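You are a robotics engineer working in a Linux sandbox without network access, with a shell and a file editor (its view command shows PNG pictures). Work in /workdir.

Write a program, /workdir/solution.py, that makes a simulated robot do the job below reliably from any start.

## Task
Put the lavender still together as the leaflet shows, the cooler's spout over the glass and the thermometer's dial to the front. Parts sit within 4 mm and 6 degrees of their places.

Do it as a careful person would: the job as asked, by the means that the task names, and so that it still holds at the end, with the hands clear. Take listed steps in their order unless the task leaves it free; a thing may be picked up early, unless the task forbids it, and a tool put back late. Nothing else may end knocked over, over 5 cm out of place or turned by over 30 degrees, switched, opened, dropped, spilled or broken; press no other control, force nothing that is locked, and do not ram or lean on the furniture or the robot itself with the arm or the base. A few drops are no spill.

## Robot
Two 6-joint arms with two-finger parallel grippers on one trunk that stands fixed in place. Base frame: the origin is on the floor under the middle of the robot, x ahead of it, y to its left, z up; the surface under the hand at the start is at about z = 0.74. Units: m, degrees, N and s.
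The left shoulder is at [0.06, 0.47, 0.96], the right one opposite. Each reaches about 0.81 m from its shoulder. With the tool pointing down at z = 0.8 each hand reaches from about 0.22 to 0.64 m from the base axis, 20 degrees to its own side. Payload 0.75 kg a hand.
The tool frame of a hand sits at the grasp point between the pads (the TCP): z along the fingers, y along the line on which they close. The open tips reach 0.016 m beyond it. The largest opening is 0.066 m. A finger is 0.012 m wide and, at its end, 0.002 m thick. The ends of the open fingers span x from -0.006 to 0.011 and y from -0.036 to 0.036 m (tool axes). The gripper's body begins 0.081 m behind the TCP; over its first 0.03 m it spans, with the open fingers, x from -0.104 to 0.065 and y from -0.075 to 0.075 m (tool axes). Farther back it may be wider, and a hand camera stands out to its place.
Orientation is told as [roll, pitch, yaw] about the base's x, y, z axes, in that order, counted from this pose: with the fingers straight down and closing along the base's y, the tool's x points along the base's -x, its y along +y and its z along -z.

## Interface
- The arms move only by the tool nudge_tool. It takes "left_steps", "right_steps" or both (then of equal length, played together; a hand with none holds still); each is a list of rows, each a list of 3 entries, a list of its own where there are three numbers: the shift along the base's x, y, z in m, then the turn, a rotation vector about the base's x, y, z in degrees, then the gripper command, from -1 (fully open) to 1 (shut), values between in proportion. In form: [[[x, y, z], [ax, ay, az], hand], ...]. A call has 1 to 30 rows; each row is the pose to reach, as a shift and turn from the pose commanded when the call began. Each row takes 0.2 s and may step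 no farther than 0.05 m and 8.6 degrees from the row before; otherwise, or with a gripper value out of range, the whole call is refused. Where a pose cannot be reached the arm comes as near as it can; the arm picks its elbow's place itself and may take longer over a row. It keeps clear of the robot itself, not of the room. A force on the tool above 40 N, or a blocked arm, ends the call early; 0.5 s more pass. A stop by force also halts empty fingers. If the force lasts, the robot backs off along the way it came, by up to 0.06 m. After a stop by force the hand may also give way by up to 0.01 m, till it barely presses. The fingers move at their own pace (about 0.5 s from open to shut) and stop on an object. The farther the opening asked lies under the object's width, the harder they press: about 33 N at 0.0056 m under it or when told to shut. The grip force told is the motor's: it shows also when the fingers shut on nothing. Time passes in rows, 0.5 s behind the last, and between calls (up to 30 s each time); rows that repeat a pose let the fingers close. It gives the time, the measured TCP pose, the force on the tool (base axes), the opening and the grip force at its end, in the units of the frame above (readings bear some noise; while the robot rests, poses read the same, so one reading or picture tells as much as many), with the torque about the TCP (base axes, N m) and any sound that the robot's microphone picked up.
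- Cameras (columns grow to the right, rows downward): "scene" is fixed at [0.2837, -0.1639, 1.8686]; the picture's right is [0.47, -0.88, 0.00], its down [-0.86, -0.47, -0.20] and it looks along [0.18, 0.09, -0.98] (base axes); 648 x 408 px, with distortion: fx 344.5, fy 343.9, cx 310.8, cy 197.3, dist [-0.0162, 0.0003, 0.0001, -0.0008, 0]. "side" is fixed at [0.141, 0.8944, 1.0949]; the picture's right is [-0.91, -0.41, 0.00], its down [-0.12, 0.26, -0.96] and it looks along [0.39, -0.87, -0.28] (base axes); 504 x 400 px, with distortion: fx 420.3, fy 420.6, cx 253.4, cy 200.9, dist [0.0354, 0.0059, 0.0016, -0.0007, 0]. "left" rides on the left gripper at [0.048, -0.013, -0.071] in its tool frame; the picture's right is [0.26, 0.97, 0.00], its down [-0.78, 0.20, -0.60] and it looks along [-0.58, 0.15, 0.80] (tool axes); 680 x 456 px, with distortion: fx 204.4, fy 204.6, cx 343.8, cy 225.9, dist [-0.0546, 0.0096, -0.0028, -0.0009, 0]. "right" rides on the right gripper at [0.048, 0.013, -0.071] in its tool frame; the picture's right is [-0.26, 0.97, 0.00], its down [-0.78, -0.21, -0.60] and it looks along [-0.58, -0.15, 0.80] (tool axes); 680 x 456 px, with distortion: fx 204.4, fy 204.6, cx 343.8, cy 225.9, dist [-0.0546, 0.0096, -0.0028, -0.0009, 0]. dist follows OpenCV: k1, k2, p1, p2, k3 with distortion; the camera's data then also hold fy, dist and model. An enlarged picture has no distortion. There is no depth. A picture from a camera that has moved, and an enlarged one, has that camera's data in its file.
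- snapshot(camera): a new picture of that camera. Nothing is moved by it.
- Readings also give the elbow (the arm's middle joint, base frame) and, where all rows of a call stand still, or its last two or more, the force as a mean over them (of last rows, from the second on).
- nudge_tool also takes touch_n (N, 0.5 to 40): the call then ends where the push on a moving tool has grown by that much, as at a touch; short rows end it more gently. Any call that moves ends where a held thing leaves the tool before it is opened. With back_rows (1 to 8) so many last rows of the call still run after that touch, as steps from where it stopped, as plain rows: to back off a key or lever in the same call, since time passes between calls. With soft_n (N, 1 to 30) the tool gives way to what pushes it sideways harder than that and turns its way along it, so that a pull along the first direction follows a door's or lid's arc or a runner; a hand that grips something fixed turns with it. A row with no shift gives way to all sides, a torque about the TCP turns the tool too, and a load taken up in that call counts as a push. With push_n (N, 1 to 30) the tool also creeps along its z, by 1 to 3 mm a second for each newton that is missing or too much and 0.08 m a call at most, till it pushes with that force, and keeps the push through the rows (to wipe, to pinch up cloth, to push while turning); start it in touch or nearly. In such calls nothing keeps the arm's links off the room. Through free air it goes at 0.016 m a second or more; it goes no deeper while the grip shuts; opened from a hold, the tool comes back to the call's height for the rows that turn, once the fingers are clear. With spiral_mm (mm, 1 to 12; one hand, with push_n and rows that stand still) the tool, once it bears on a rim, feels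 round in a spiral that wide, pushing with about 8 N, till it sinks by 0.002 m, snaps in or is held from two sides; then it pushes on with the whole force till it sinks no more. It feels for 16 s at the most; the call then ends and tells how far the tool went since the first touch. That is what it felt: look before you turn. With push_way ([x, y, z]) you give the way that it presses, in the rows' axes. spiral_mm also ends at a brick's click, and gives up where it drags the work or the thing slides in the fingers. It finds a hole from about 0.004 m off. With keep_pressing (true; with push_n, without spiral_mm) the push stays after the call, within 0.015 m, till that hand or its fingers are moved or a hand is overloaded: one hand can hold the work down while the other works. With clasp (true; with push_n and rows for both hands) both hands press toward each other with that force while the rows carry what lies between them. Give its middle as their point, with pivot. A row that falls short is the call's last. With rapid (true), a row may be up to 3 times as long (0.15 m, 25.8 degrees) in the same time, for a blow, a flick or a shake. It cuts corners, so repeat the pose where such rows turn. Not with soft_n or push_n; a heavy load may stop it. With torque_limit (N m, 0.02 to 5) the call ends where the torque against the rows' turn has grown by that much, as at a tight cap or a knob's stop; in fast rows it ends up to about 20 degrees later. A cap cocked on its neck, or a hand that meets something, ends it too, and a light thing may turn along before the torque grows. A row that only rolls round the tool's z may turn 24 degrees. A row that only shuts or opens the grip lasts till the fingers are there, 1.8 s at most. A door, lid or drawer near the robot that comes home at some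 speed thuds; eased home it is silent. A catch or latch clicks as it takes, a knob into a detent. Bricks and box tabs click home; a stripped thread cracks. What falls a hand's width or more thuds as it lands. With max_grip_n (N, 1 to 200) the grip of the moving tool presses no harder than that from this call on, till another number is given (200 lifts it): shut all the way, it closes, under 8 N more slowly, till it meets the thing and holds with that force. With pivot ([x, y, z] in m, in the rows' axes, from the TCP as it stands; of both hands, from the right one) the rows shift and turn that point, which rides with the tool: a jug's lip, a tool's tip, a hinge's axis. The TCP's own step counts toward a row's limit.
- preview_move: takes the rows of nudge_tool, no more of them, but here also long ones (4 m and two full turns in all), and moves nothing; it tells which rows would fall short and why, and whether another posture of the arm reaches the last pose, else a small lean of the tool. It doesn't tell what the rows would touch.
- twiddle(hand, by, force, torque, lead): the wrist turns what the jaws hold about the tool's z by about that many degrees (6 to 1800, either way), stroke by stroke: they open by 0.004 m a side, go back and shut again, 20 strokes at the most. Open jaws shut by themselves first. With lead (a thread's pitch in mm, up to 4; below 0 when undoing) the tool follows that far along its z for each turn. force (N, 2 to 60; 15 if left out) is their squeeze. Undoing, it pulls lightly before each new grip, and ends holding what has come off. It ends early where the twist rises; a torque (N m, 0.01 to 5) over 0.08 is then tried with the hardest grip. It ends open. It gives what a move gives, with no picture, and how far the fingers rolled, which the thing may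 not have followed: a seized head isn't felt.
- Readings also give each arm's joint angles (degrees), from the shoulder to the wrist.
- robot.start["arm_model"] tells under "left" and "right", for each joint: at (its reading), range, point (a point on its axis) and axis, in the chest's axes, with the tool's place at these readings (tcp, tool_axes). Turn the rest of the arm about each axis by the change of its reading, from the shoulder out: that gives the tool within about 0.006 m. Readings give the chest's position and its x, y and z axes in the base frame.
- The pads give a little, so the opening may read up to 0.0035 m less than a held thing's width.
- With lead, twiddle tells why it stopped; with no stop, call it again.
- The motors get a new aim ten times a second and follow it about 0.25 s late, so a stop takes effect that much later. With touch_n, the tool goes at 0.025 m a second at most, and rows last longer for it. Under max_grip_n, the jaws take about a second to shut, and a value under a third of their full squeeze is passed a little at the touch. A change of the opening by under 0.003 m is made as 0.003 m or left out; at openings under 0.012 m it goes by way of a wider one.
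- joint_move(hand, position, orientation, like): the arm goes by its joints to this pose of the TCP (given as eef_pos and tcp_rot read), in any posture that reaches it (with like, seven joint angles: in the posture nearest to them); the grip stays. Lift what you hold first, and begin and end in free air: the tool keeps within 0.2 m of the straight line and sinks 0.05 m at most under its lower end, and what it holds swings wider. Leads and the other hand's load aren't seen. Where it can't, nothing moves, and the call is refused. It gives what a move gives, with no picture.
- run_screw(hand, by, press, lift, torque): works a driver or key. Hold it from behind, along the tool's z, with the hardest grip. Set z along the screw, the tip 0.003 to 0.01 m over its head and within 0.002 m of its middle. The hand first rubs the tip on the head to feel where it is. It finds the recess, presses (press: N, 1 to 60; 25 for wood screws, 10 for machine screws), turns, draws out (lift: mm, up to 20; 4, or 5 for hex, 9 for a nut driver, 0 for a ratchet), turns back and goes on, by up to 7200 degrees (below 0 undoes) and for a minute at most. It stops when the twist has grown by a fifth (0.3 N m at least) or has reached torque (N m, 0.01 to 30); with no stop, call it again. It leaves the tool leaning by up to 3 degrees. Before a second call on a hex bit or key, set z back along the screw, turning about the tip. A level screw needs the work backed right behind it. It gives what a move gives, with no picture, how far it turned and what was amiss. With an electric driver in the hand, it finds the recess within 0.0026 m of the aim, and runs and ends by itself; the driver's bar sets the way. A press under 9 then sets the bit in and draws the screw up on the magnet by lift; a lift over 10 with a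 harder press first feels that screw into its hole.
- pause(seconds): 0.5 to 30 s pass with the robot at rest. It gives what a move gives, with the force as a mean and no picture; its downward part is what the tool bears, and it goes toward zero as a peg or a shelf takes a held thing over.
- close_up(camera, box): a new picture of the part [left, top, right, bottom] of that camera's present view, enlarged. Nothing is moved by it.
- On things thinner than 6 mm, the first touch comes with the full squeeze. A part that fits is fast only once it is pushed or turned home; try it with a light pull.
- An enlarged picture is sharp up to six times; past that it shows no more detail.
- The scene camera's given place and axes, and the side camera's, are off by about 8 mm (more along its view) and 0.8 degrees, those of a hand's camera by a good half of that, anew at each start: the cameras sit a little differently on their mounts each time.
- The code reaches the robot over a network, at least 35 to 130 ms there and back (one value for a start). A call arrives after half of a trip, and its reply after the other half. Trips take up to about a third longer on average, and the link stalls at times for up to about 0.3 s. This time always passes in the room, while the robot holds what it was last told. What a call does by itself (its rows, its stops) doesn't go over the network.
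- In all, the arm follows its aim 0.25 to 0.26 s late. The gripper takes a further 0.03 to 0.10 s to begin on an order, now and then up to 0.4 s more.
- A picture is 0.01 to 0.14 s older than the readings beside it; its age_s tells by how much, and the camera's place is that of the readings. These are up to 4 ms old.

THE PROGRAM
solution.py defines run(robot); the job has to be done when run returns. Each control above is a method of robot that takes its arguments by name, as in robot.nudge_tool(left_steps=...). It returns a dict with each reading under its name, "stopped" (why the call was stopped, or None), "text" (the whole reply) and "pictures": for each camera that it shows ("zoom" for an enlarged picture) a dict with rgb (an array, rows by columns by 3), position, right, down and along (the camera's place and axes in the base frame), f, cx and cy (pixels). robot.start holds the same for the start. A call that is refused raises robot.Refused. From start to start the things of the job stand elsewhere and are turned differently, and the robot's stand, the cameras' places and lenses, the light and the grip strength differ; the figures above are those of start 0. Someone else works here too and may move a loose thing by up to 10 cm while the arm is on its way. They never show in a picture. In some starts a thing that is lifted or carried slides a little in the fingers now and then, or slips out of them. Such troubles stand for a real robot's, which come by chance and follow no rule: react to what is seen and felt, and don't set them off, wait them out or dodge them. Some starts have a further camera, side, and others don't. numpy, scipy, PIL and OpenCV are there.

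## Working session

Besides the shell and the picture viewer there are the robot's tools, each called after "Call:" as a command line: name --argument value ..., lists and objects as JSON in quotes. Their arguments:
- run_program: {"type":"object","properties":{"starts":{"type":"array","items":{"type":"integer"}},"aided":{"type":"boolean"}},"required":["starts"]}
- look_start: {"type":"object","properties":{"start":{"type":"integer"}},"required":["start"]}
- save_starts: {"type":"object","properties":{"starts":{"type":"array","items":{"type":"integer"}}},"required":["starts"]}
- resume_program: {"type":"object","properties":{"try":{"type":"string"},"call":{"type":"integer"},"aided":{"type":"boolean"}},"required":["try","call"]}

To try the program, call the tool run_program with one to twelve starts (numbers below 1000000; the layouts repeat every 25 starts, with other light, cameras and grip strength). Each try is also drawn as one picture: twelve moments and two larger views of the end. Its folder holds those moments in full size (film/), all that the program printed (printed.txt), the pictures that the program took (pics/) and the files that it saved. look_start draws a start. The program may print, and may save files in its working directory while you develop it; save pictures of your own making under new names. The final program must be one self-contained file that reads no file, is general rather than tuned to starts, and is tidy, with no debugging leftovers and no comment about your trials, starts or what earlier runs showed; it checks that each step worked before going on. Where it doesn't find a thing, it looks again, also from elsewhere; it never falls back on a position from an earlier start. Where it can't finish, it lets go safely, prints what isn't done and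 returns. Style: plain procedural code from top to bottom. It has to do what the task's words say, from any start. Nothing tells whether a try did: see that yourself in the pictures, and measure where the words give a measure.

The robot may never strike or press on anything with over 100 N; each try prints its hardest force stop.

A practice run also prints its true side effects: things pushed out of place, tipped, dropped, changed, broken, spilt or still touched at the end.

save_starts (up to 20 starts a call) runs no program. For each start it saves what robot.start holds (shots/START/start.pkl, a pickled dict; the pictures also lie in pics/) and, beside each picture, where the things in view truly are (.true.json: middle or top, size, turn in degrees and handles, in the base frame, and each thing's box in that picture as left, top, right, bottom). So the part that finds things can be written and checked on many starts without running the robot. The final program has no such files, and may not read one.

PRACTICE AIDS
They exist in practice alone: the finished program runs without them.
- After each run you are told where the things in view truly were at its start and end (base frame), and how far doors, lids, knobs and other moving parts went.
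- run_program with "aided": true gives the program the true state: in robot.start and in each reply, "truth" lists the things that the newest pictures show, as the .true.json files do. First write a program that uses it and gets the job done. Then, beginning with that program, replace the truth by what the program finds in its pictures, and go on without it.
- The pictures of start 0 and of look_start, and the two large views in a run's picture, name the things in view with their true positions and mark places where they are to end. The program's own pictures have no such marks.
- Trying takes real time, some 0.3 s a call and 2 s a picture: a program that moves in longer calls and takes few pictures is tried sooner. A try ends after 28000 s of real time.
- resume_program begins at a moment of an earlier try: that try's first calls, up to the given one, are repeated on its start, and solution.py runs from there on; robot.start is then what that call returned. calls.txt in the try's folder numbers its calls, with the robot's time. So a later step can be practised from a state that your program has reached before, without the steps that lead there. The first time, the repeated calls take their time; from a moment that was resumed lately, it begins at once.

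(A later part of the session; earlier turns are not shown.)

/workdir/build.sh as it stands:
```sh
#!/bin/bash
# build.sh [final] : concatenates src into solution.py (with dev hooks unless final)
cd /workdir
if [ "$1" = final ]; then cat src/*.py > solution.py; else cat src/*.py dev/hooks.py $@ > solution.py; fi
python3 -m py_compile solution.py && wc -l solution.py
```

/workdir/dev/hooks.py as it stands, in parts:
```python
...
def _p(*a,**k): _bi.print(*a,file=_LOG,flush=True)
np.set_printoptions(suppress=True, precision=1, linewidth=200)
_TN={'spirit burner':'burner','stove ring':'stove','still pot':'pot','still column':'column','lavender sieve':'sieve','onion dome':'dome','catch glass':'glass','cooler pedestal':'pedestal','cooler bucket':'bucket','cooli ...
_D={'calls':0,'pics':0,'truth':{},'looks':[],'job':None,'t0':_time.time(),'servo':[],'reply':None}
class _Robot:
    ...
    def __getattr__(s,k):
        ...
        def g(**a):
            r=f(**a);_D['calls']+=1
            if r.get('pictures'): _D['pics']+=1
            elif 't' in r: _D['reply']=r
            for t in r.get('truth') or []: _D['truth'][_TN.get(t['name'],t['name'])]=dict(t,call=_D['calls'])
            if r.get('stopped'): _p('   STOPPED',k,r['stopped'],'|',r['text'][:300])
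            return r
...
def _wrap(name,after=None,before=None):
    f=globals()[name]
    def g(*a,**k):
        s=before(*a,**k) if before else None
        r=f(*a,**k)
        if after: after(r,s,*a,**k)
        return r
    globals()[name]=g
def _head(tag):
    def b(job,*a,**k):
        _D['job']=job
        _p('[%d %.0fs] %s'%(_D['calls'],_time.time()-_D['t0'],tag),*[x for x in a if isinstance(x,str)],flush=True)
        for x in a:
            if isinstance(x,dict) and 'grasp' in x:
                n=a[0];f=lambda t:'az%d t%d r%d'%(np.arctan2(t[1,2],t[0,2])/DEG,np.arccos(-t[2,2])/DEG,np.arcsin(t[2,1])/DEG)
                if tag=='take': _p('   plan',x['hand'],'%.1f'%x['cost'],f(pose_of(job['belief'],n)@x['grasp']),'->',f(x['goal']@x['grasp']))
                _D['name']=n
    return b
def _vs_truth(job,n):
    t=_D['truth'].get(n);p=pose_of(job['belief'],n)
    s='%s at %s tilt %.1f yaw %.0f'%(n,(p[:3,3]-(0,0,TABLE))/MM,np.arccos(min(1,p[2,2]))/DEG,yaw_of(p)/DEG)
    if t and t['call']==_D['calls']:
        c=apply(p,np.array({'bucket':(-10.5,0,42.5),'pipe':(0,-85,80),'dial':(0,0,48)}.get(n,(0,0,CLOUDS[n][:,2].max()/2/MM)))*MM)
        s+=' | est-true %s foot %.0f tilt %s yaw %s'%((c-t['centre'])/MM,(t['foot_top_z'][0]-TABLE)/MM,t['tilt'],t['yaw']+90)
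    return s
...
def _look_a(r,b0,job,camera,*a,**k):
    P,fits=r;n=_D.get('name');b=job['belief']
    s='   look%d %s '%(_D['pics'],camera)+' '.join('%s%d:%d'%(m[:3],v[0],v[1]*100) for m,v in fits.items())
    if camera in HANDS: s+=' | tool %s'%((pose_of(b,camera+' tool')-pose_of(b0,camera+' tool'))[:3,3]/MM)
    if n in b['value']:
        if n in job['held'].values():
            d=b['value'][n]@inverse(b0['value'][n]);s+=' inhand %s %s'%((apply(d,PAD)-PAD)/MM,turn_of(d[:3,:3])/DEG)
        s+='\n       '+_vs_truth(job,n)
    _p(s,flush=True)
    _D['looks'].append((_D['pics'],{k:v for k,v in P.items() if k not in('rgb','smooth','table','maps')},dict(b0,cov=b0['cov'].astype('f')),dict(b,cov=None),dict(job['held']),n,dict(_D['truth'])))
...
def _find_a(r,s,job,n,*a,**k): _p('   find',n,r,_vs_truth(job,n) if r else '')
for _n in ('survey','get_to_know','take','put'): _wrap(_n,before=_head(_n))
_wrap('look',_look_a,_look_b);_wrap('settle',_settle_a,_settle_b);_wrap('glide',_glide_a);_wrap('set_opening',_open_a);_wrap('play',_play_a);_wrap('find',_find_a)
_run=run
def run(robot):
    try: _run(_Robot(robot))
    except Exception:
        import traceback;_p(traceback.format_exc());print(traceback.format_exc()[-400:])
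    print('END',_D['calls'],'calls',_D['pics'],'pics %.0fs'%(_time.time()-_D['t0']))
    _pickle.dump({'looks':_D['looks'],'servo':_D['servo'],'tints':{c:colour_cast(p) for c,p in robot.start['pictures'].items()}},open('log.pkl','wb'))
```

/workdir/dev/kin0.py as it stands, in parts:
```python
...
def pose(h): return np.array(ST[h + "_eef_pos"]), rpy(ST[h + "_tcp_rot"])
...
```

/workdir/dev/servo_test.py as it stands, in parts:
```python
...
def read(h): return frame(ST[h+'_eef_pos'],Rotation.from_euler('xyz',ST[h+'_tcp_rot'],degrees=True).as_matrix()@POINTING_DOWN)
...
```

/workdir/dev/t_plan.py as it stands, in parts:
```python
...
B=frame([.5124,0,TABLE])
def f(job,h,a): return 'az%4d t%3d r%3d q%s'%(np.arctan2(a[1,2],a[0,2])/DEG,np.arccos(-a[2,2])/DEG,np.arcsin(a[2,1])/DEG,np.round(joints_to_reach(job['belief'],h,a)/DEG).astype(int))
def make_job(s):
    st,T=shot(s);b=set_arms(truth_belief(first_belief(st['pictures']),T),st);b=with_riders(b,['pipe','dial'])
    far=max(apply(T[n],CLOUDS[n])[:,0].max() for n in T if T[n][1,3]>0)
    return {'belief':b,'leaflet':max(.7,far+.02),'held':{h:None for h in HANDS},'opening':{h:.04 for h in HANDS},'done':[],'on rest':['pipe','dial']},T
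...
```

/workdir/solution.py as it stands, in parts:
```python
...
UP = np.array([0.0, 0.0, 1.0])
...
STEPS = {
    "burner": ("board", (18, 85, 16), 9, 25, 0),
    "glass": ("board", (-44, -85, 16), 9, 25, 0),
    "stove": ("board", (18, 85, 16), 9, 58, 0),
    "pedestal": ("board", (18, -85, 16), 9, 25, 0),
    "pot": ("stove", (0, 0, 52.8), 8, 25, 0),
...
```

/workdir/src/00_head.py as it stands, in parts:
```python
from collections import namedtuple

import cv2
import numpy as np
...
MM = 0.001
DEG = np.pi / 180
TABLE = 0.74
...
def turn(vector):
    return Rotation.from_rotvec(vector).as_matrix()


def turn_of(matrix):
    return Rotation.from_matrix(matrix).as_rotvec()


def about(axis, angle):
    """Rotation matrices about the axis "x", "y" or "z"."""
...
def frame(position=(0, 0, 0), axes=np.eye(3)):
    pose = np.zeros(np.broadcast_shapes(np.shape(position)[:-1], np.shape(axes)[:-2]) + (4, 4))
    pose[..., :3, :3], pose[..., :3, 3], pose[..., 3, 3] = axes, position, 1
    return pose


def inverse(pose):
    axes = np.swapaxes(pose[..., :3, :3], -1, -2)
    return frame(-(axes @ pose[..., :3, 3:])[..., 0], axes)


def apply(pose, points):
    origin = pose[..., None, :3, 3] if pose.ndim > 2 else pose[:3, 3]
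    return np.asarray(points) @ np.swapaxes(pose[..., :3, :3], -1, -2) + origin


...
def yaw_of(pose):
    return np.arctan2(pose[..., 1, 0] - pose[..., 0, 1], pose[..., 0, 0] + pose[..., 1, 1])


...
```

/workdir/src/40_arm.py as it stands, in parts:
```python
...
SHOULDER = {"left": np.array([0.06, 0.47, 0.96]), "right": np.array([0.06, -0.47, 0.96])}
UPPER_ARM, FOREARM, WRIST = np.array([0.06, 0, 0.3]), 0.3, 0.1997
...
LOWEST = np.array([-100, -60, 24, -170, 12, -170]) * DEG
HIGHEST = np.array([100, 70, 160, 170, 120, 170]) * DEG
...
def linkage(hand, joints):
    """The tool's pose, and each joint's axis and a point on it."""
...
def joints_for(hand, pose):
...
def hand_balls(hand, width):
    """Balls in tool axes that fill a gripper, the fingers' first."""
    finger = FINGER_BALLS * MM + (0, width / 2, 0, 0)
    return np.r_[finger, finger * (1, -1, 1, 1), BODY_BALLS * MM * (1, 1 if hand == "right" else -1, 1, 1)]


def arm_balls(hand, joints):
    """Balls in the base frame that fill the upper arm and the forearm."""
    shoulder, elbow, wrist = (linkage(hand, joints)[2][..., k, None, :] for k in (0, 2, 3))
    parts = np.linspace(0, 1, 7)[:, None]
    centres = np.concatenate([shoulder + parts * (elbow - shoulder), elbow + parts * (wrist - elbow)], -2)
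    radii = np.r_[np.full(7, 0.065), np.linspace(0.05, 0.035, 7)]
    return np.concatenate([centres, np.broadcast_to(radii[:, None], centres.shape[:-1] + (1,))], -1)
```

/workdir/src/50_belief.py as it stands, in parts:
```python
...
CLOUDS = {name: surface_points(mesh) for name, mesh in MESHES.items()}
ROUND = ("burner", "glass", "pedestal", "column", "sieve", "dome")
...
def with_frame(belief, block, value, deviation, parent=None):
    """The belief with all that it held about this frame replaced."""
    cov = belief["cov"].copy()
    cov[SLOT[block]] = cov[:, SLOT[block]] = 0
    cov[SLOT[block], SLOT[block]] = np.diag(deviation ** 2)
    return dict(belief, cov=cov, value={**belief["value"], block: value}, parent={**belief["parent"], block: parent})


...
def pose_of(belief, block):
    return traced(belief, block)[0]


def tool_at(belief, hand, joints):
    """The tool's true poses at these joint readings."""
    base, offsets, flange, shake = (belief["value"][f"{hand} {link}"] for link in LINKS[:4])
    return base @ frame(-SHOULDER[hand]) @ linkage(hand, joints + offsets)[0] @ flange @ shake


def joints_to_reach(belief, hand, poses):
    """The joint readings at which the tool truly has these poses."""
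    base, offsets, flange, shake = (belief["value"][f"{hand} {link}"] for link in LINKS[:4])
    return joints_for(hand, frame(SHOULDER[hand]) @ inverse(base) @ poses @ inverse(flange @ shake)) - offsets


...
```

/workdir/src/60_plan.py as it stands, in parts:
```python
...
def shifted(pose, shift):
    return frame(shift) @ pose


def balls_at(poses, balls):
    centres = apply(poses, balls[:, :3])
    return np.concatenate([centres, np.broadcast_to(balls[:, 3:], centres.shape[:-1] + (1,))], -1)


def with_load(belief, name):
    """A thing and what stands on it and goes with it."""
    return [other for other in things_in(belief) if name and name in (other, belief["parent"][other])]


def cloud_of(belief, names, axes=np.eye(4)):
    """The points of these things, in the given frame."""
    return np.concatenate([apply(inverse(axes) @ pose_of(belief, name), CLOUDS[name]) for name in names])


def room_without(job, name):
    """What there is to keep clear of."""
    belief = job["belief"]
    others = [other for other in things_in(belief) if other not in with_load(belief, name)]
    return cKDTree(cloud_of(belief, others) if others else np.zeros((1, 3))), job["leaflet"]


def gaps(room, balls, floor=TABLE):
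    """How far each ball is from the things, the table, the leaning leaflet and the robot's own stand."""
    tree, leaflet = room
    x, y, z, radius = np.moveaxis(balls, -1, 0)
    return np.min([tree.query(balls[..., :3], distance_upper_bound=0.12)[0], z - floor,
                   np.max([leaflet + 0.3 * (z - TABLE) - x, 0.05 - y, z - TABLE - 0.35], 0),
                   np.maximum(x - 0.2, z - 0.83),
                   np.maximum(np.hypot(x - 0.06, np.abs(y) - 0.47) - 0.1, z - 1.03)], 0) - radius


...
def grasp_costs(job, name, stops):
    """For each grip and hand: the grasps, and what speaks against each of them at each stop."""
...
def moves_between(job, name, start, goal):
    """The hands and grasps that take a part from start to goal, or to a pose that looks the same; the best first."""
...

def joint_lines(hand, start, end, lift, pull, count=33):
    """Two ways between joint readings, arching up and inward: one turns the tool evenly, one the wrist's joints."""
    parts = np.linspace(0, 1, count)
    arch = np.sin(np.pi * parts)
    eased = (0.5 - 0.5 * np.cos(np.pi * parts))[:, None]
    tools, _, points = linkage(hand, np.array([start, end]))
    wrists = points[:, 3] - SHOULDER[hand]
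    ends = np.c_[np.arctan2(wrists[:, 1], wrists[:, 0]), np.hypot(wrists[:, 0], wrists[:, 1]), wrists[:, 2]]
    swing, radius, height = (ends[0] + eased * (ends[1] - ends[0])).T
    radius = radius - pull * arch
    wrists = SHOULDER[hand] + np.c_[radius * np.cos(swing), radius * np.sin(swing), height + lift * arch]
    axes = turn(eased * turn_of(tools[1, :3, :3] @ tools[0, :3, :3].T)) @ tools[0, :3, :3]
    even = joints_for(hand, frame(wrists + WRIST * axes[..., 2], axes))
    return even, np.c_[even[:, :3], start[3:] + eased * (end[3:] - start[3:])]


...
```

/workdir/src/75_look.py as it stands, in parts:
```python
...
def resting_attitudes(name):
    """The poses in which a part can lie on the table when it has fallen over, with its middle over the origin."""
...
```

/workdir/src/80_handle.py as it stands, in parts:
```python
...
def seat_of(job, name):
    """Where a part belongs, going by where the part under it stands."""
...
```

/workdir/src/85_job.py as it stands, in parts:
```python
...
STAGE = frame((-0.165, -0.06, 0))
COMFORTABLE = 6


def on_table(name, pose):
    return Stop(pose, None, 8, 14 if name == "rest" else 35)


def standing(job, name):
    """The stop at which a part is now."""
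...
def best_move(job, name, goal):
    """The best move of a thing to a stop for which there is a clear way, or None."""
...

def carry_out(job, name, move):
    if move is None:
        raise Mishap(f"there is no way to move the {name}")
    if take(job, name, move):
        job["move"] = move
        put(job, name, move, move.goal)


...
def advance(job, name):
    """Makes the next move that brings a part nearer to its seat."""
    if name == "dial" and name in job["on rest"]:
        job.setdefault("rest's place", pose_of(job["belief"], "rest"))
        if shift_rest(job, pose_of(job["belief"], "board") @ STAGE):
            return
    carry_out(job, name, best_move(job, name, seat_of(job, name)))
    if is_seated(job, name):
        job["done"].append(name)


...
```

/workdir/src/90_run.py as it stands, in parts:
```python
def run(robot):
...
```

```bash
cd /workdir && top -bn1 | head -12; cat > /tmp/p.py <<'E'
exec(open('/workdir/dev/t_plan.py').read().split("if __name__=='__main__':\n  for s in [int")[0])
import cProfile,pstats
job,T=make_job(5)
cProfile.run("m=best_move(job,'burner',seat_of(job,'burner'))",'/tmp/prof');pstats.Stats('/tmp/prof').sort_stats('cumtime').print_stats(14)
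for n in list(STEPS)[:-1]: job['belief']=with_frame(job['belief'],n,seat_of(job,n).pose,np.zeros(6));job['done'].append(n)
print(T['rest'][:2,3],yaw_of(T['rest'])/DEG)
for m in moves_between(job,'rest',standing(job,'rest'),on_table('rest',B@STAGE)):
    print('%.1f'%m.cost,f(job,m.hand,m.start.pose@m.grasp),'->',f(job,m.hand,m.goal.pose@m.grasp))
m=moves_between(job,'rest',standing(job,'rest'),on_table('rest',B@STAGE))[0]
belief=job['belief'];hand='right';name='rest';grasp=m.grasp
ends = [joints_to_reach(belief, hand, shifted(stop.pose, UP * stop.clear * MM) @ grasp) for stop in (m.start, m.goal)]
room, balls = room_without(job, name), hand_balls(hand, .04)
points = cloud_of(belief, with_load(belief, name), pose_of(belief, name) @ grasp)[::10]
for pull in (0,.05,.11,.16,.21):
    J=joint_lines(hand,*ends,0,pull)[0];tools=tool_at(belief,hand,J)
    print(pull,(J.min(0)/DEG).round(),(J.max(0)/DEG).round(),(abs(np.diff(J,axis=0)).max()/DEG).round(),gaps(room,balls_at(tools,balls),0).min().round(3),gaps(room,balls_at(tools,np.c_[points,0*points[:,0]]),0).min().round(3),gaps(room,arm_balls(hand,J)[:,7:],0).min().round(3))
E
python3 /tmp/p.py
```

```text
top - 20:52:27 up  3:15,  0 users,  load average: 0.83, 0.63, 0.41
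Tasks: 80 total, 1 running, 79 sleep, 0 d-sleep, 0 stopped, 0 zombie
%Cpu(s):  0.0 us,  2.4 sy,  0.0 ni, 95.2 id,  2.4 wa,  0.0 hi,  0.0 si,  0.0 st 
MiB Mem :   3984.7 total,   3630.7 free,    305.4 used,    270.7 buff/cache     
MiB Swap:      0.0 total,      0.0 free,      0.0 used.   3679.3 avail Mem 

  PID USER      PR  NI    VIRT    RES    SHR S  %CPU  %MEM     TIME+ COMMAND
  429 root      20   0   21948  16320   5612 S   4.9   0.4   1:00.15 python3.13
    1 root      10 -10   65332  13408  10132 S   0.0   0.3   0:41.06 process_a+
    2 root      20   0       0      0      0 S   0.0   0.0   0:00.00 kthreadd
    3 root      20   0       0      0      0 S   0.0   0.0   0:00.00 pool_work+
    4 root       0 -20       0      0      0 I   0.0   0.0   0:00.00 kworker/R+
Tue Dec 29 20:52:30 2026    /tmp/prof

         56492 function calls (56453 primitive calls) in 2.522 seconds

   Ordered by: cumulative time
   List reduced from 199 to 14 due to restriction <14>

   ncalls  tottime  percall  cumtime  percall filename:lineno(function)
        1    0.000    0.000    2.522    2.522 {built-in method builtins.exec}
        1    0.000    0.000    2.522    2.522 <string>:1(<module>)
        1    0.000    0.000    2.521    2.521 /workdir/src/85_job.py:23(best_move)
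       34    2.357    0.069    2.367    0.070 /workdir/src/60_plan.py:77(gaps)
        1    0.003    0.003    1.691    1.691 /workdir/src/60_plan.py:136(moves_between)
        3    0.000    0.000    1.676    0.559 /workdir/src/60_plan.py:122(grasp_costs)
        4    0.001    0.000    1.643    0.411 /workdir/src/60_plan.py:98(station_cost)
        1    0.005    0.005    0.829    0.829 /workdir/src/60_plan.py:165(best_way)
      194    0.008    0.000    0.033    0.000 /workdir/src/40_arm.py:22(linkage)
       35    0.003    0.000    0.026    0.001 /workdir/src/60_plan.py:149(joint_lines)
        1    0.023    0.023    0.025    0.025 /workdir/src/60_plan.py:112(self_cost)
       30    0.002    0.000    0.019    0.001 /workdir/src/40_arm.py:72(arm_balls)
       69    0.002    0.000    0.015    0.000 /workdir/src/50_belief.py:82(tool_at)
        2    0.009    0.004    0.015    0.007 /workdir/src/60_plan.py:70(room_without)


[ 0.68 -0.17] 3.0
1.9 az  23 t 35 r  0 q[26 59 46 -3 41  5] -> az  20 t 35 r  0 q[ 64  28 105 -51  31  86]
1.9 az  13 t 35 r  0 q[ 28  60  44 -13  44  22] -> az  10 t 35 r  0 q[ 66  30 101 -50  39  93]
2.1 az   3 t 40 r  0 q[ 31  59  47 -27  41  43] -> az   0 t 40 r  0 q[ 69  33  98 -55  47 107]
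2.2 az  22 t 40 r  0 q[26 55 54 -4 31  6] -> az  20 t 40 r  0 q[ 65  28 108 -65  30 100]
2.2 az  13 t 40 r  0 q[ 29  56  52 -18  34  27] -> az   9 t 40 r  0 q[ 67  30 103 -60  39 103]
2.2 az  32 t 35 r  0 q[ 24  59  45   7  42 -13] -> az  29 t 35 r  0 q[ 62  26 108 -51  23  76]
2.3 az   3 t 35 r  0 q[ 30  62  38 -20  49  36] -> az   0 t 35 r  0 q[ 67  33  96 -47  46  99]
2.5 az  32 t 40 r  0 q[ 24  56  54  11  32 -16] -> az  29 t 40 r  0 q[ 63  26 111 -71  22  96]
2.6 az  22 t 29 r  0 q[26 64 34 -2 53  4] -> az  19 t 29 r  0 q[ 63  28 102 -39  33  73]
2.8 az  33 t 29 r  0 q[ 25  64  33   5  54 -10] -> az  29 t 29 r  0 q[ 61  27 105 -35  26  60]
2.9 az   3 t 45 r  0 q[ 31  56  54 -37  34  53] -> az   0 t 45 r  0 q[ 70  34  99 -62  49 114]
3.0 az  42 t 35 r  0 q[ 22  61  42  16  46 -29] -> az  39 t 35 r  0 q[ 59  25 110 -45  15  60]
0 [ 26.  26.  45. -49.  30.   5.] [ 64.  57. 105.  -3.  43.  83.] 4.0 -0.022 0.0 0.04
0.05 [ 26.  24.  45. -51.  24.   5.] [ 64.  57. 108.  -3.  43.  84.] 5.0 -0.01 0.0 0.075
0.11 [ 26.  19.  45. -57.  18.   5.] [ 64.  57. 118.  -3.  43.  88.] 7.0 -0.0 0.0 0.077
0.16 [ 26.  13.  45. -65.  14.   5.] [ 64.  57. 128.  -3.  43.  94.] 9.0 0.009 0.002 0.077
0.21 [ 26.   7.  45. -76.  11.   5.] [ 64.  57. 138.  -3.  43. 102.] 12.0 0.013 0.004 0.054
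```

```bash
cd /workdir && python3 - <<'E'
s=open('src/60_plan.py').read()
a=s.index("def joint_lines")
s=s[:a]+'''def joint_lines(hand, start, end, detour, count=33):
    """Two ways between joint readings, with a detour up, inward and outward round the shoulder.

    One turns the tool evenly, the other the wrist's joints.
    """
    parts = np.linspace(0, 1, count)[:, None]
    eased = 0.5 - 0.5 * np.cos(np.pi * parts)
    tools, _, points = linkage(hand, np.array([start, end]))
    wrists = points[:, 3] - SHOULDER[hand]
    ends = np.c_[wrists[:, 2], np.hypot(wrists[:, 0], wrists[:, 1]), np.arctan2(wrists[:, 1], wrists[:, 0])]
    detour = np.multiply(detour, (1, -1, 2.5 if hand == "left" else -2.5))
    height, radius, swing = (ends[0] + eased * (ends[1] - ends[0]) + np.sin(np.pi * parts) * detour).T
    wrists = SHOULDER[hand] + np.c_[radius * np.cos(swing), radius * np.sin(swing), height]
    axes = turn(eased * turn_of(tools[1, :3, :3] @ tools[0, :3, :3].T)) @ tools[0, :3, :3]
    even = joints_for(hand, frame(wrists + WRIST * axes[..., 2], axes))
    return even, np.c_[even[:, :3], start[3:] + eased * (end[3:] - start[3:])]


def best_way(job, hand, start, end, name=None, grasp=None):
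    """Joint readings along a clear way between these two, with the named thing held by this grasp; or None."""
    belief, room, balls = job["belief"], room_without(job, name), hand_balls(hand, job["opening"][hand])
    if name:
        points = cloud_of(belief, with_load(belief, name), pose_of(belief, name) @ grasp)
        points = points[np.unique(np.floor(points / 0.014), axis=0, return_index=True)[1]]
        balls = np.r_[balls, np.c_[points, np.full(len(points), 0.004)]]
    lifts = (0,) if name == "rest" else (0, 0.03, 0.06, 0.1, 0.15, 0.2, 0.27)
    best, best_cost = None, np.inf
    for detour in sorted(product(lifts, (0, 0.05, 0.11, 0.16, 0.21), (0, 0.07, 0.14)), key=sum):
        for joints in joint_lines(hand, start, end, detour) if 4 * sum(detour) < best_cost else ():
            beyond = np.maximum(LOWEST - joints, joints - HIGHEST).max(-1)
            steps, tools = np.abs(np.diff(joints, axis=0)), tool_at(belief, hand, joints)
            ups = (tools @ inverse(grasp))[:, 2, :3] if name else np.zeros((2, 3))
            tipping = np.linalg.norm(ups - ups[0], axis=1).max()
            cost = 4 * sum(detour) + 0.2 * steps.sum() + 8 * tipping
            if beyond.max() > max(beyond[0], beyond[-1], 0) + 0.01 or steps.max() > 20 * DEG or cost >= best_cost:
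                continue
            moving = np.concatenate([balls_at(tools, balls), arm_balls(hand, joints)[:, 7:]], 1)
            gap, height = gaps(room, moving, 0).min(1), (moving[..., 2] - moving[..., 3]).min(1) - TABLE
            away = [np.linalg.norm(tools[:, :3, 3] - tools[k, :3, 3], axis=1) for k in (0, -1)]
            wanted = np.minimum(0.045, np.minimum(gap[0] + 0.35 * away[0], gap[-1] + 0.35 * away[1]))
            cost += 150 * (wanted - gap).max()
            clear = (gap > np.minimum(0.012, wanted - 0.004)) & (height > min(height[0], height[-1], 0.04) - 0.004)
            if clear.all() and cost < best_cost:
                best, best_cost = joints, cost
    return best
'''
s=s.replace("tree.query(balls[..., :3], distance_upper_bound=0.12)[0]","tree.query(balls[..., :3], eps=0.1, distance_upper_bound=0.095)[0]")
s=s.replace("return cKDTree(cloud_of(belief, others) if others else np.zeros((1, 3))), job[\"leaflet\"]","return cKDTree(cloud_of(belief, others) if others else np.zeros((1, 3)), 64), job[\"leaflet\"]")
open('src/60_plan.py','w').write(s)
s=open('src/00_head.py').read()
open('src/00_head.py','w').write(s.replace("namedtuple\n","namedtuple\nfrom itertools import product\n",1))
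E
sed -i '/^m=moves_between/,$d' /tmp/p.py; python3 /tmp/p.py | head -12;  (python3 dev/t_plan.py 0 1 2 3 4 5 6 7 8 9 10 11 12 > /tmp/a.txt &  python3 dev/t_plan.py 13 14 15 16 17 18 19 20 21 22 23 24 > /tmp/b.txt; wait); cat /tmp/a.txt /tmp/b.txt | awk '!($2=="rest" && n[$1]++)'
```

```text
Tue Dec 29 20:52:59 2026    /tmp/prof

         65991 function calls (65952 primitive calls) in 1.117 seconds

   Ordered by: cumulative time
   List reduced from 200 to 14 due to restriction <14>

   ncalls  tottime  percall  cumtime  percall filename:lineno(function)
        1    0.000    0.000    1.117    1.117 {built-in method builtins.exec}
        1    0.000    0.000    1.117    1.117 <string>:1(<module>)
        1    0.000    0.000    1.117    1.117 /workdir/src/85_job.py:23(best_move)
       29    0.949    0.033    0.957    0.033 /workdir/src/60_plan.py:77(gaps)
0 rest     r 1.0 az  11 t 25 r  0 q[17 53 53 -3 49  6] -> az  20 t 25 r  0 q[ 61  29  99 -28  36  62] 0.7s
1 burner   l 3.5 az -15 t 19 r  0 q[-4 56 60 -6 45 15] -> az -39 t 19 r  0 q[-39  52  65   0  44   1] 1.3s
1 rest     r 3.6 az  -2 t 50 r  0 q[ 22  64  42 -36  32  48] -> az  19 t 50 r  0 q[ 68  29 112 -90  35 126] 0.8s
2 rest     r 1.5 az   0 t 35 r  0 q[ 18  55  53 -16  39  27] -> az  10 t 35 r  0 q[ 66  30 101 -50  39  93] 0.7s
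3 pipe     r 3.9 az  40 t 80 r-79 q[  6  60  59 114  37 146] -> az  10 t 80 r-79 q[ 59  39  64 -89  48  11] 0.9s
3 rest     r 2.3 az  19 t 40 r  0 q[20 62 41  0 37  1] -> az -10 t 40 r  0 q[ 70  36  92 -50  56 110] 0.7s
4 rest     r 1.4 az  24 t 29 r  0 q[21 56 49  2 45 -4] -> az   0 t 29 r  0 q[ 65  32  94 -39  47  91] 0.7s
5 rest     r 2.1 az   3 t 40 r  0 q[ 31  59  47 -27  41  43] -> az   0 t 40 r  0 q[ 69  33  98 -55  47 107] 1.2s
6 rest     r 2.9 az   6 t 45 r  0 q[ 29  62  44 -28  35  39] -> az  20 t 45 r  0 q[ 67  28 110 -79  32 114] 0.7s
7 burner   l 4.0 az  19 t 35 r  0 q[-13  57  64  33  34 124] -> az   0 t 35 r  0 q[-48  51  73  42  39 103] 0.9s
7 sieve    r 3.5 az 102 t 54 r  0 q[ -16   32  123   50   69 -157] -> az  50 t 54 r  0 q[50 49 49  1 27 -1] 0.4s
7 rest     r 1.5 az  14 t 29 r  0 q[27 56 48 -8 46 16] -> az  19 t 29 r  0 q[ 63  28 102 -39  33  73] 0.8s
8 rest     r 4.0 az   4 t 54 r  0 q[ 28  65  42 -45  28  55] -> az   0 t 54 r  0 q[ 73  36 101 -75  54 128] 0.9s
9 burner   l 3.4 az -40 t 19 r  0 q[ -4  56  60 -16  49  46] -> az -39 t 19 r  0 q[-39  52  65   0  44   1] 1.1s
9 rest     r 3.5 az  59 t 54 r  0 q[19 62 50 60 38 99] -> az  80 t 54 r  0 q[ 43  29 119 118  34  34] 0.8s
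10 burner   l 3.3 az -18 t 25 r  0 q[-12  56  60  -4  39   8] -> az -40 t 25 r  0 q[-39  49  71  -1  35   1] 0.7s
10 rest     r 2.1 az   5 t 40 r  0 q[ 30  59  46 -24  40  38] -> az   9 t 40 r  0 q[ 67  30 103 -60  39 103] 0.7s
11 rest     r 1.5 az  15 t 35 r  0 q[21 54 54 -5 37  8] -> az -10 t 35 r  0 q[ 68  35  91 -44  54 104] 0.9s
12 sieve    r 3.4 az  93 t 54 r  0 q[ -28   33  121   48   71 -156] -> az  49 t 54 r  0 q[50 49 49  1 27 -1] 0.3s
12 rest     r 1.0 az  20 t 25 r  0 q[25 52 54 -2 48  5] -> az  20 t 25 r  0 q[ 61  29  99 -28  36  62] 0.9s
13 burner   l 3.8 az  14 t 25 r  0 q[ -8  58  56  13  43 -30] -> az -30 t 25 r  0 q[-41  49  71   8  36 -16] 0.8s
13 rest     r 2.4 az   4 t 45 r  0 q[ 31  58  51 -34  33  48] -> az -10 t 45 r  0 q[ 71  37  93 -56  57 116] 2.7s
14 rest     r 0.8 az  28 t 19 r  0 q[ 16  50  58   6  53 -16] -> az  19 t 19 r  0 q[ 60  30  95 -20  41  53] 0.8s
15 burner   l 3.5 az -22 t 25 r  0 q[-13  60  52  -5  43  12] -> az -40 t 25 r  0 q[-39  49  71  -1  35   1] 0.7s
15 rest     r 2.7 az   0 t 45 r  0 q[ 29  63  41 -32  39  46] -> az   0 t 45 r  0 q[ 70  34  99 -62  49 114] 1.5s
16 burner   l 3.4 az -20 t 25 r  0 q[-14  58  57  -4  40   8] -> az -40 t 25 r  0 q[-39  49  71  -1  35   1] 0.7s
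16 rest     r 1.3 az  16 t 29 r  0 q[18 54 53 -2 43  3] -> az  19 t 29 r  0 q[ 63  28 102 -39  33  73] 0.7s
17 rest     r 3.2 az   7 t 29 r  0 q[ 31  61  39 -14  53  29] -> az   0 t 29 r  0 q[ 65  32  94 -39  47  91] 1.6s
18 pipe     r 3.8 az  41 t 80 r-79 q[  6  59  61 115  38 144] -> az  10 t 80 r-79 q[ 59  39  64 -89  48  11] 0.9s
18 rest     r 2.2 az  11 t 40 r  0 q[ 23  60  45 -13  37  20] -> az -19 t 40 r  0 q[ 70  40  85 -46  64 114] 0.9s
19 rest     r 1.9 az  19 t 35 r  0 q[23 59 44 -4 42  6] -> az -10 t 35 r  0 q[ 68  35  91 -44  54 104] 1.2s
20 rest     r 1.5 az  21 t 35 r  0 q[21 56 51  0 38  0] -> az   0 t 35 r  0 q[ 67  33  96 -47  46  99] 0.7s
21 burner   l 3.6 az   0 t 19 r  0 q[ -7  55  62   4  44 -10] -> az -39 t 19 r  0 q[-39  52  65   0  44   1] 1.2s
21 rest     r 3.2 az   6 t 45 r  0 q[ 25  64  40 -22  35  31] -> az  20 t 45 r  0 q[ 67  28 110 -79  32 114] 0.7s
22 pipe     r 3.9 az  30 t 60 r-60 q[  13   60   45   46   22 -137] -> az  11 t 60 r-60 q[ 57  40  50 -51  52 -21] 0.3s
22 rest     r 4.4 az   9 t 54 r  0 q[ 26  68  36 -33  26  40] -> az -10 t 54 r  0 q[ 74  40  94 -66  63 126] 0.7s
23 burner   l 3.7 az  -8 t 25 r  0 q[-5 61 50 -2 44  5] -> az -39 t 25 r  0 q[-39  49  71  -1  35   1] 0.8s
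23 rest     r 1.2 az  21 t 29 r  0 q[17 53 56  3 42 -5] -> az  10 t 29 r  0 q[ 64  30  99 -39  40  83] 0.7s
24 rest     r 1.9 az   0 t 35 r  0 q[ 18  59  46 -15  43  27] -> az  20 t 35 r  0 q[ 64  28 105 -51  31  86] 0.7s
```

```bash
cd /workdir && python3 - <<'E'
s=open('src/85_job.py').read()
s=s.replace('''def carry_out(''','''def resting_places(job, name):
    """Stops on free parts of the table at which a part may be put down to be taken anew."""
    room = room_without(job, name)
    yaws = frame(axes=about("z", np.arange(0, 360, 45) * DEG))
    attitudes = [] if name in ("pipe", "dial") else [frame()] if name in ROUND else list(yaws)
    if pose_of(job["belief"], name)[2, 2] < 0.9 or not attitudes:
        attitudes += [yaw @ attitude for attitude in resting_attitudes(name) if attitude[2, 2] > -0.9 for yaw in yaws]
    stops = []
    for area in RESTING_AREAS:
        spots = np.array([(x, y, TABLE) for x, y in product(*area)])
        free = room[0].query(spots + UP * 0.02)[0].clip(0, 0.12) - 0.1 * np.linalg.norm(spots - spots.mean(0), axis=1)
        poses = [shifted(attitude, spots[free.argmax()]) for attitude in attitudes]
        stops += [on_table(name, pose) for pose in poses if room[0].query(apply(pose, CLOUDS[name][::5]))[0].min() > 0.015]
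    return stops


def next_move(job, name):
    """A move to the part's seat, or else the first of the moves that get it there by way of the table."""
    direct = best_move(job, name, seat_of(job, name))
    if direct and direct.cost < COMFORTABLE:
        return direct
    stops = [standing(job, name)] + resting_places(job, name) + [seat_of(job, name)]
    hops = np.full((len(stops), len(stops)), np.inf)
    for _, _, _, alike, costs in grasp_costs(job, name, stops):
        costs = costs.reshape(len(stops), alike, -1).min(1)
        hops = np.minimum(hops, [2 + (row + costs).min(1) for row in costs])
    hops[0, -1] = 2 + direct.cost if direct else np.inf
    to_go = np.r_[np.full(len(stops) - 1, np.inf), 0]
    for _ in range(3):
        to_go[1:] = np.minimum(to_go, (hops + to_go).min(1))[1:]
    total = hops[0] + to_go
    moves = (best_move(job, name, stops[k]) for k in np.argsort(total)[:6] if np.isfinite(total[k]))
    return next((move for move in moves if move), None)


def carry_out(''')
s=s.replace("carry_out(job, name, best_move(job, name, seat_of(job, name)))","carry_out(job, name, next_move(job, name))")
s=s.replace("COMFORTABLE = 6\n","""COMFORTABLE = 6
RESTING_AREAS = [(np.arange(0.4, 0.61, 0.04), side * np.arange(0.24, 0.45, 0.04)) for side in (-1, 1)] \\
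    + [(np.arange(0.31, 0.36, 0.02), np.arange(-0.1, 0.11, 0.04))]
""")
open('src/85_job.py','w').write(s)

s=open('dev/hooks.py').read()
a=s.index("def _head");b=s.index("def _vs_truth")
s=s[:a]+'''def _head(tag):
    def b(job,*a,**k):
        _D['job']=job
        _p('[%d %.0fs] %s'%(_D['calls'],_time.time()-_D['t0'],tag),*[x for x in a if isinstance(x,str)])
        if tag=='take':
            n,x=a;f=lambda t:'az%d t%d r%d'%(np.arctan2(t[1,2],t[0,2])/DEG,np.arccos(-t[2,2])/DEG,np.arcsin(t[2,1])/DEG)
            _p('   plan',x.hand,'%.1f'%x.cost,f(x.start.pose@x.grasp),'->',f(x.goal.pose@x.grasp),x.goal.support,x.goal.pose[:3,3]/MM)
        if tag in('take','put'): _D['name']=a[0]
    return b
'''+s[b:]
s=s.replace("'dial thermometer':'dial'}","'dial thermometer':'dial','pipe rest':'rest'}").replace("'dial':(0,0,48)}","'dial':(0,0,48.4),'rest':(0,-67.5,50)}")
s=s.replace("if n in job['held'].values():","if n in job['held'].values() and n in b0['value']:")
s=s.replace("for _n in ('survey','get_to_know','take','put')","for _n in ('take_stock','get_to_know','take','put','recover','search_with_hands','resting_places')")
s=s.replace("_run=run","""_wrap('lower',lambda r,s,*a:_p('   lower',r));_wrap('is_seated',lambda r,s,job,n:_p('   seated',n,r,(inverse(seat_of(job,n).pose)@pose_of(job['belief'],n))[:3,3]/MM))
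class Mishap(Exception):
    def __init__(s,m): super().__init__(m);_p('   MISHAP',_D['calls'],m)
_run=run""")
s=s.replace("""'pics %.0fs'%(_time.time()-_D['t0']))""","""'pics %.0fs cpu %.0fs'%(_time.time()-_D['t0'],_time.process_time()))""")
s=s.replace("r['text'][:300])","r['text'][:80].replace('\\n',' '))")
open('dev/hooks.py','w').write(s)
E
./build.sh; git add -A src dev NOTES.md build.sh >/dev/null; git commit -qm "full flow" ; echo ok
```

```text
1729 solution.py
okbash: git: command not found
bash: git: command not found
```

Call:
run_program --starts '[0,3,5,11]' --aided true

```text
start 0: the program ran to its end; ended at 825 s after 414 calls; force stops 0; side effects: none; picture: runs/016_start0/film.png
truly, at the start (base frame, m): spirit burner middle [0.653, 0.38, 0.761], turned -104.0 degrees; stove ring middle [0.402, 0.441, 0.769], turned -100.0 degrees; still pot middle [0.421, 0.23, 0.784], turned 3.0 degrees; still column middle [0.548, 0.336, 0.765], turned -92.0 degrees; lavender sieve middle [0.439, -0.481, 0.771], turned -122.0 degrees; onion dome middle [0.619, 0.237, 0.783], turned -111.0 degrees; catch glass middle [0.573, -0.422, 0.766], turned -92.0 degrees; cooler pedestal middle [0.454, -0.355, 0.777], turned -90.0 degrees; cooler bucket middle [0.485, -0.253, 0.782], turned -93.0 degrees; cooling coil middle [0.375, -0.304, 0.792], turned -88.0 degrees; swan neck pipe middle [0.668, -0.373, 0.821], turned -98.0 degrees; dial thermometer middle [0.687, -0.243, 0.788], turned -98.0 degrees
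truly, at the end (base frame, m): spirit burner middle [0.531, 0.086, 0.777], turned -123.0 degrees; stove ring middle [0.53, 0.085, 0.785], turned -90.0 degrees; still pot middle [0.53, 0.085, 0.85], turned 90.0 degrees; still column middle [0.53, 0.084, 0.911], turned -82.0 degrees; lavender sieve middle [0.529, 0.085, 0.926], turned -157.0 degrees; onion dome middle [0.53, 0.084, 0.971], turned -101.0 degrees; catch glass middle [0.469, -0.084, 0.782], turned -82.0 degrees; cooler pedestal middle [0.53, -0.085, 0.793], turned -109.0 degrees; cooler bucket middle [0.52, -0.086, 0.867], turned -90.0 degrees; cooling coil middle [0.532, -0.086, 0.887], turned -115.0 degrees; swan neck pipe middle [0.532, -0.001, 0.994], turned -89.0 degrees; dial thermometer middle [0.53, 0.084, 1.057], turned -94.0 degrees
Not done: []
END 414 calls 154 pics 1170s cpu 99s

start 3: the program ran to its end; ended at 918 s after 456 calls; force stops 0; side effects: none; picture: runs/016_start3/film.png
truly, at the start (base frame, m): spirit burner middle [0.649, 0.435, 0.761], turned -78.0 degrees; stove ring middle [0.431, 0.456, 0.769], turned -82.0 degrees; still pot middle [0.397, 0.249, 0.784], turned -15.0 degrees; still column middle [0.549, 0.39, 0.765], turned -102.0 degrees; lavender sieve middle [0.441, -0.456, 0.771], turned -63.0 degrees; onion dome middle [0.581, 0.262, 0.783], turned -99.0 degrees; catch glass middle [0.591, -0.434, 0.766], turned -83.0 degrees; cooler pedestal middle [0.606, -0.356, 0.777], turned -89.0 degrees; cooler bucket middle [0.528, -0.23, 0.782], turned -104.0 degrees; cooling coil middle [0.42, -0.362, 0.792], turned -96.0 degrees; swan neck pipe middle [0.771, -0.296, 0.821], turned -60.0 degrees; dial thermometer middle [0.706, -0.183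, 0.788], turned -60.0 degrees; pipe rest middle [0.763, -0.281, 0.79], turned -60.0 degrees
truly, at the end (base frame, m): spirit burner middle [0.53, 0.085, 0.777], turned -98.0 degrees; stove ring middle [0.529, 0.085, 0.785], turned -90.0 degrees; still pot middle [0.529, 0.084, 0.85], turned -90.0 degrees; still column middle [0.53, 0.084, 0.911], turned -90.0 degrees; lavender sieve middle [0.529, 0.083, 0.926], turned -97.0 degrees; onion dome middle [0.531, 0.084, 0.971], turned -90.0 degrees; catch glass middle [0.468, -0.084, 0.782], turned -72.0 degrees; cooler pedestal middle [0.529, -0.085, 0.793], turned -79.0 degrees; cooler bucket middle [0.519, -0.085, 0.867], turned -90.0 degrees; cooling coil middle [0.53, -0.086, 0.887], turned -108.0 degrees; swan neck pipe middle [0.531, -0.001, 0.994], turned -91.0 degrees; dial thermometer middle [0.705, -0.183, 0.788], turned -60.0 degrees
the right arm cannot go straight there
the right arm cannot go straight there
the right arm cannot go straight there
there is no way to move the rest
there is no way to move the rest
there is no way to move the rest
there is no way to move the rest
Not done: ['dial']
END 456 calls 170 pics 1316s cpu 116s

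start 5: the program ran to its end; ended at 1004 s after 538 calls; force stops 0; side effects: none; picture: runs/016_start5/film.png
truly, at the start (base frame, m): spirit burner middle [0.664, 0.43, 0.761], turned -113.0 degrees; stove ring middle [0.403, 0.411, 0.769], turned -79.0 degrees; still pot middle [0.385, 0.253, 0.784], turned -30.0 degrees; still column middle [0.525, 0.416, 0.765], turned -117.0 degrees; lavender sieve middle [0.566, -0.481, 0.771], turned -99.0 degrees; onion dome middle [0.605, 0.213, 0.783], turned -123.0 degrees; catch glass middle [0.656, -0.439, 0.766], turned -67.0 degrees; cooler pedestal middle [0.533, -0.353, 0.777], turned -61.0 degrees; cooler bucket middle [0.408, -0.251, 0.782], turned -97.0 degrees; cooling coil middle [0.542, -0.234, 0.792], turned -128.0 degrees; swan neck pipe middle [0.687, -0.254, 0.821], turned -87.0 degrees; dial thermometer middle [0.679, -0.123, 0.788], turned -87.0 degrees
truly, at the end (base frame, m): spirit burner middle [0.53, 0.085, 0.777], turned -133.0 degrees; stove ring middle [0.531, 0.084, 0.785], turned -91.0 degrees; still pot middle [0.532, 0.084, 0.85], turned -90.0 degrees; still column middle [0.532, 0.083, 0.911], turned -108.0 degrees; lavender sieve middle [0.533, 0.083, 0.926], turned -120.0 degrees; onion dome middle [0.532, 0.084, 0.971], turned -123.0 degrees; catch glass middle [0.469, -0.084, 0.782], turned -57.0 degrees; cooler pedestal middle [0.531, -0.085, 0.793], turned -61.0 degrees; cooler bucket middle [0.52, -0.085, 0.867], turned -90.0 degrees; cooling coil middle [0.532, -0.085, 0.888], turned -85.0 degrees; swan neck pipe middle [0.532, 0.0, 0.994], turned -90.0 degrees; dial thermometer middle [0.533, 0.084, 1.057], turned -90.0 degrees
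the bucket is not where it should be
Not done: []
END 538 calls 178 pics 1427s cpu 118s

start 11: the program ran to its end; ended at 159 s after 59 calls; force stops 0; side effects: none; picture: runs/016_start11/film.png
truly, at the start (base frame, m): spirit burner middle [0.664, 0.413, 0.761], turned -83.0 degrees; stove ring middle [0.457, 0.411, 0.769], turned -76.0 degrees; still pot middle [0.404, 0.263, 0.784], turned 6.0 degrees; still column middle [0.587, 0.427, 0.765], turned -98.0 degrees; lavender sieve middle [0.505, -0.47, 0.771], turned -93.0 degrees; onion dome middle [0.592, 0.224, 0.783], turned -97.0 degrees; catch glass middle [0.575, -0.471, 0.766], turned -62.0 degrees; cooler pedestal middle [0.562, -0.366, 0.777], turned -111.0 degrees; cooler bucket middle [0.393, -0.247, 0.782], turned -59.0 degrees; cooling coil middle [0.52, -0.284, 0.792], turned -84.0 degrees; swan neck pipe middle [0.732, -0.312, 0.821], turned -64.0 degrees; dial thermometer middle [0.674, -0.195, 0.788], turned -64.0 degrees
truly, at the end (base frame, m): spirit burner middle [0.672, 0.45, 0.761], turned -82.0 degrees; stove ring middle [0.457, 0.411, 0.769], turned -76.0 degrees; still pot middle [0.404, 0.263, 0.784], turned 6.0 degrees; still column middle [0.587, 0.427, 0.765], turned -98.0 degrees; lavender sieve middle [0.505, -0.47, 0.771], turned -93.0 degrees; onion dome middle [0.592, 0.224, 0.783], turned -97.0 degrees; catch glass middle [0.575, -0.471, 0.766], turned -62.0 degrees; cooler pedestal middle [0.562, -0.366, 0.777], turned -111.0 degrees; cooler bucket middle [0.393, -0.247, 0.782], turned -59.0 degrees; cooling coil middle [0.52, -0.284, 0.792], turned -84.0 degrees; swan neck pipe middle [0.732, -0.312, 0.821], turned -64.0 degrees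; dial thermometer middle [0.674, -0.195, 0.788], turned -64.0 degrees
the left arm was stopped in row 7 (left hand): the held thing left the tool; the commanded pose is now the measured one
there is no way to move the burner
there is no way to move the burner
there is no way to move the burner
there is no way to move the burner
there is no way to move the burner
there is no way to move the burner
Not done: ['burner', 'glass', 'stove', 'pedestal', 'pot', 'bucket', 'column', 'coil', 'sieve', 'dome', 'pipe', 'dial']
END 59 calls 34 pics 241s cpu 84s
```

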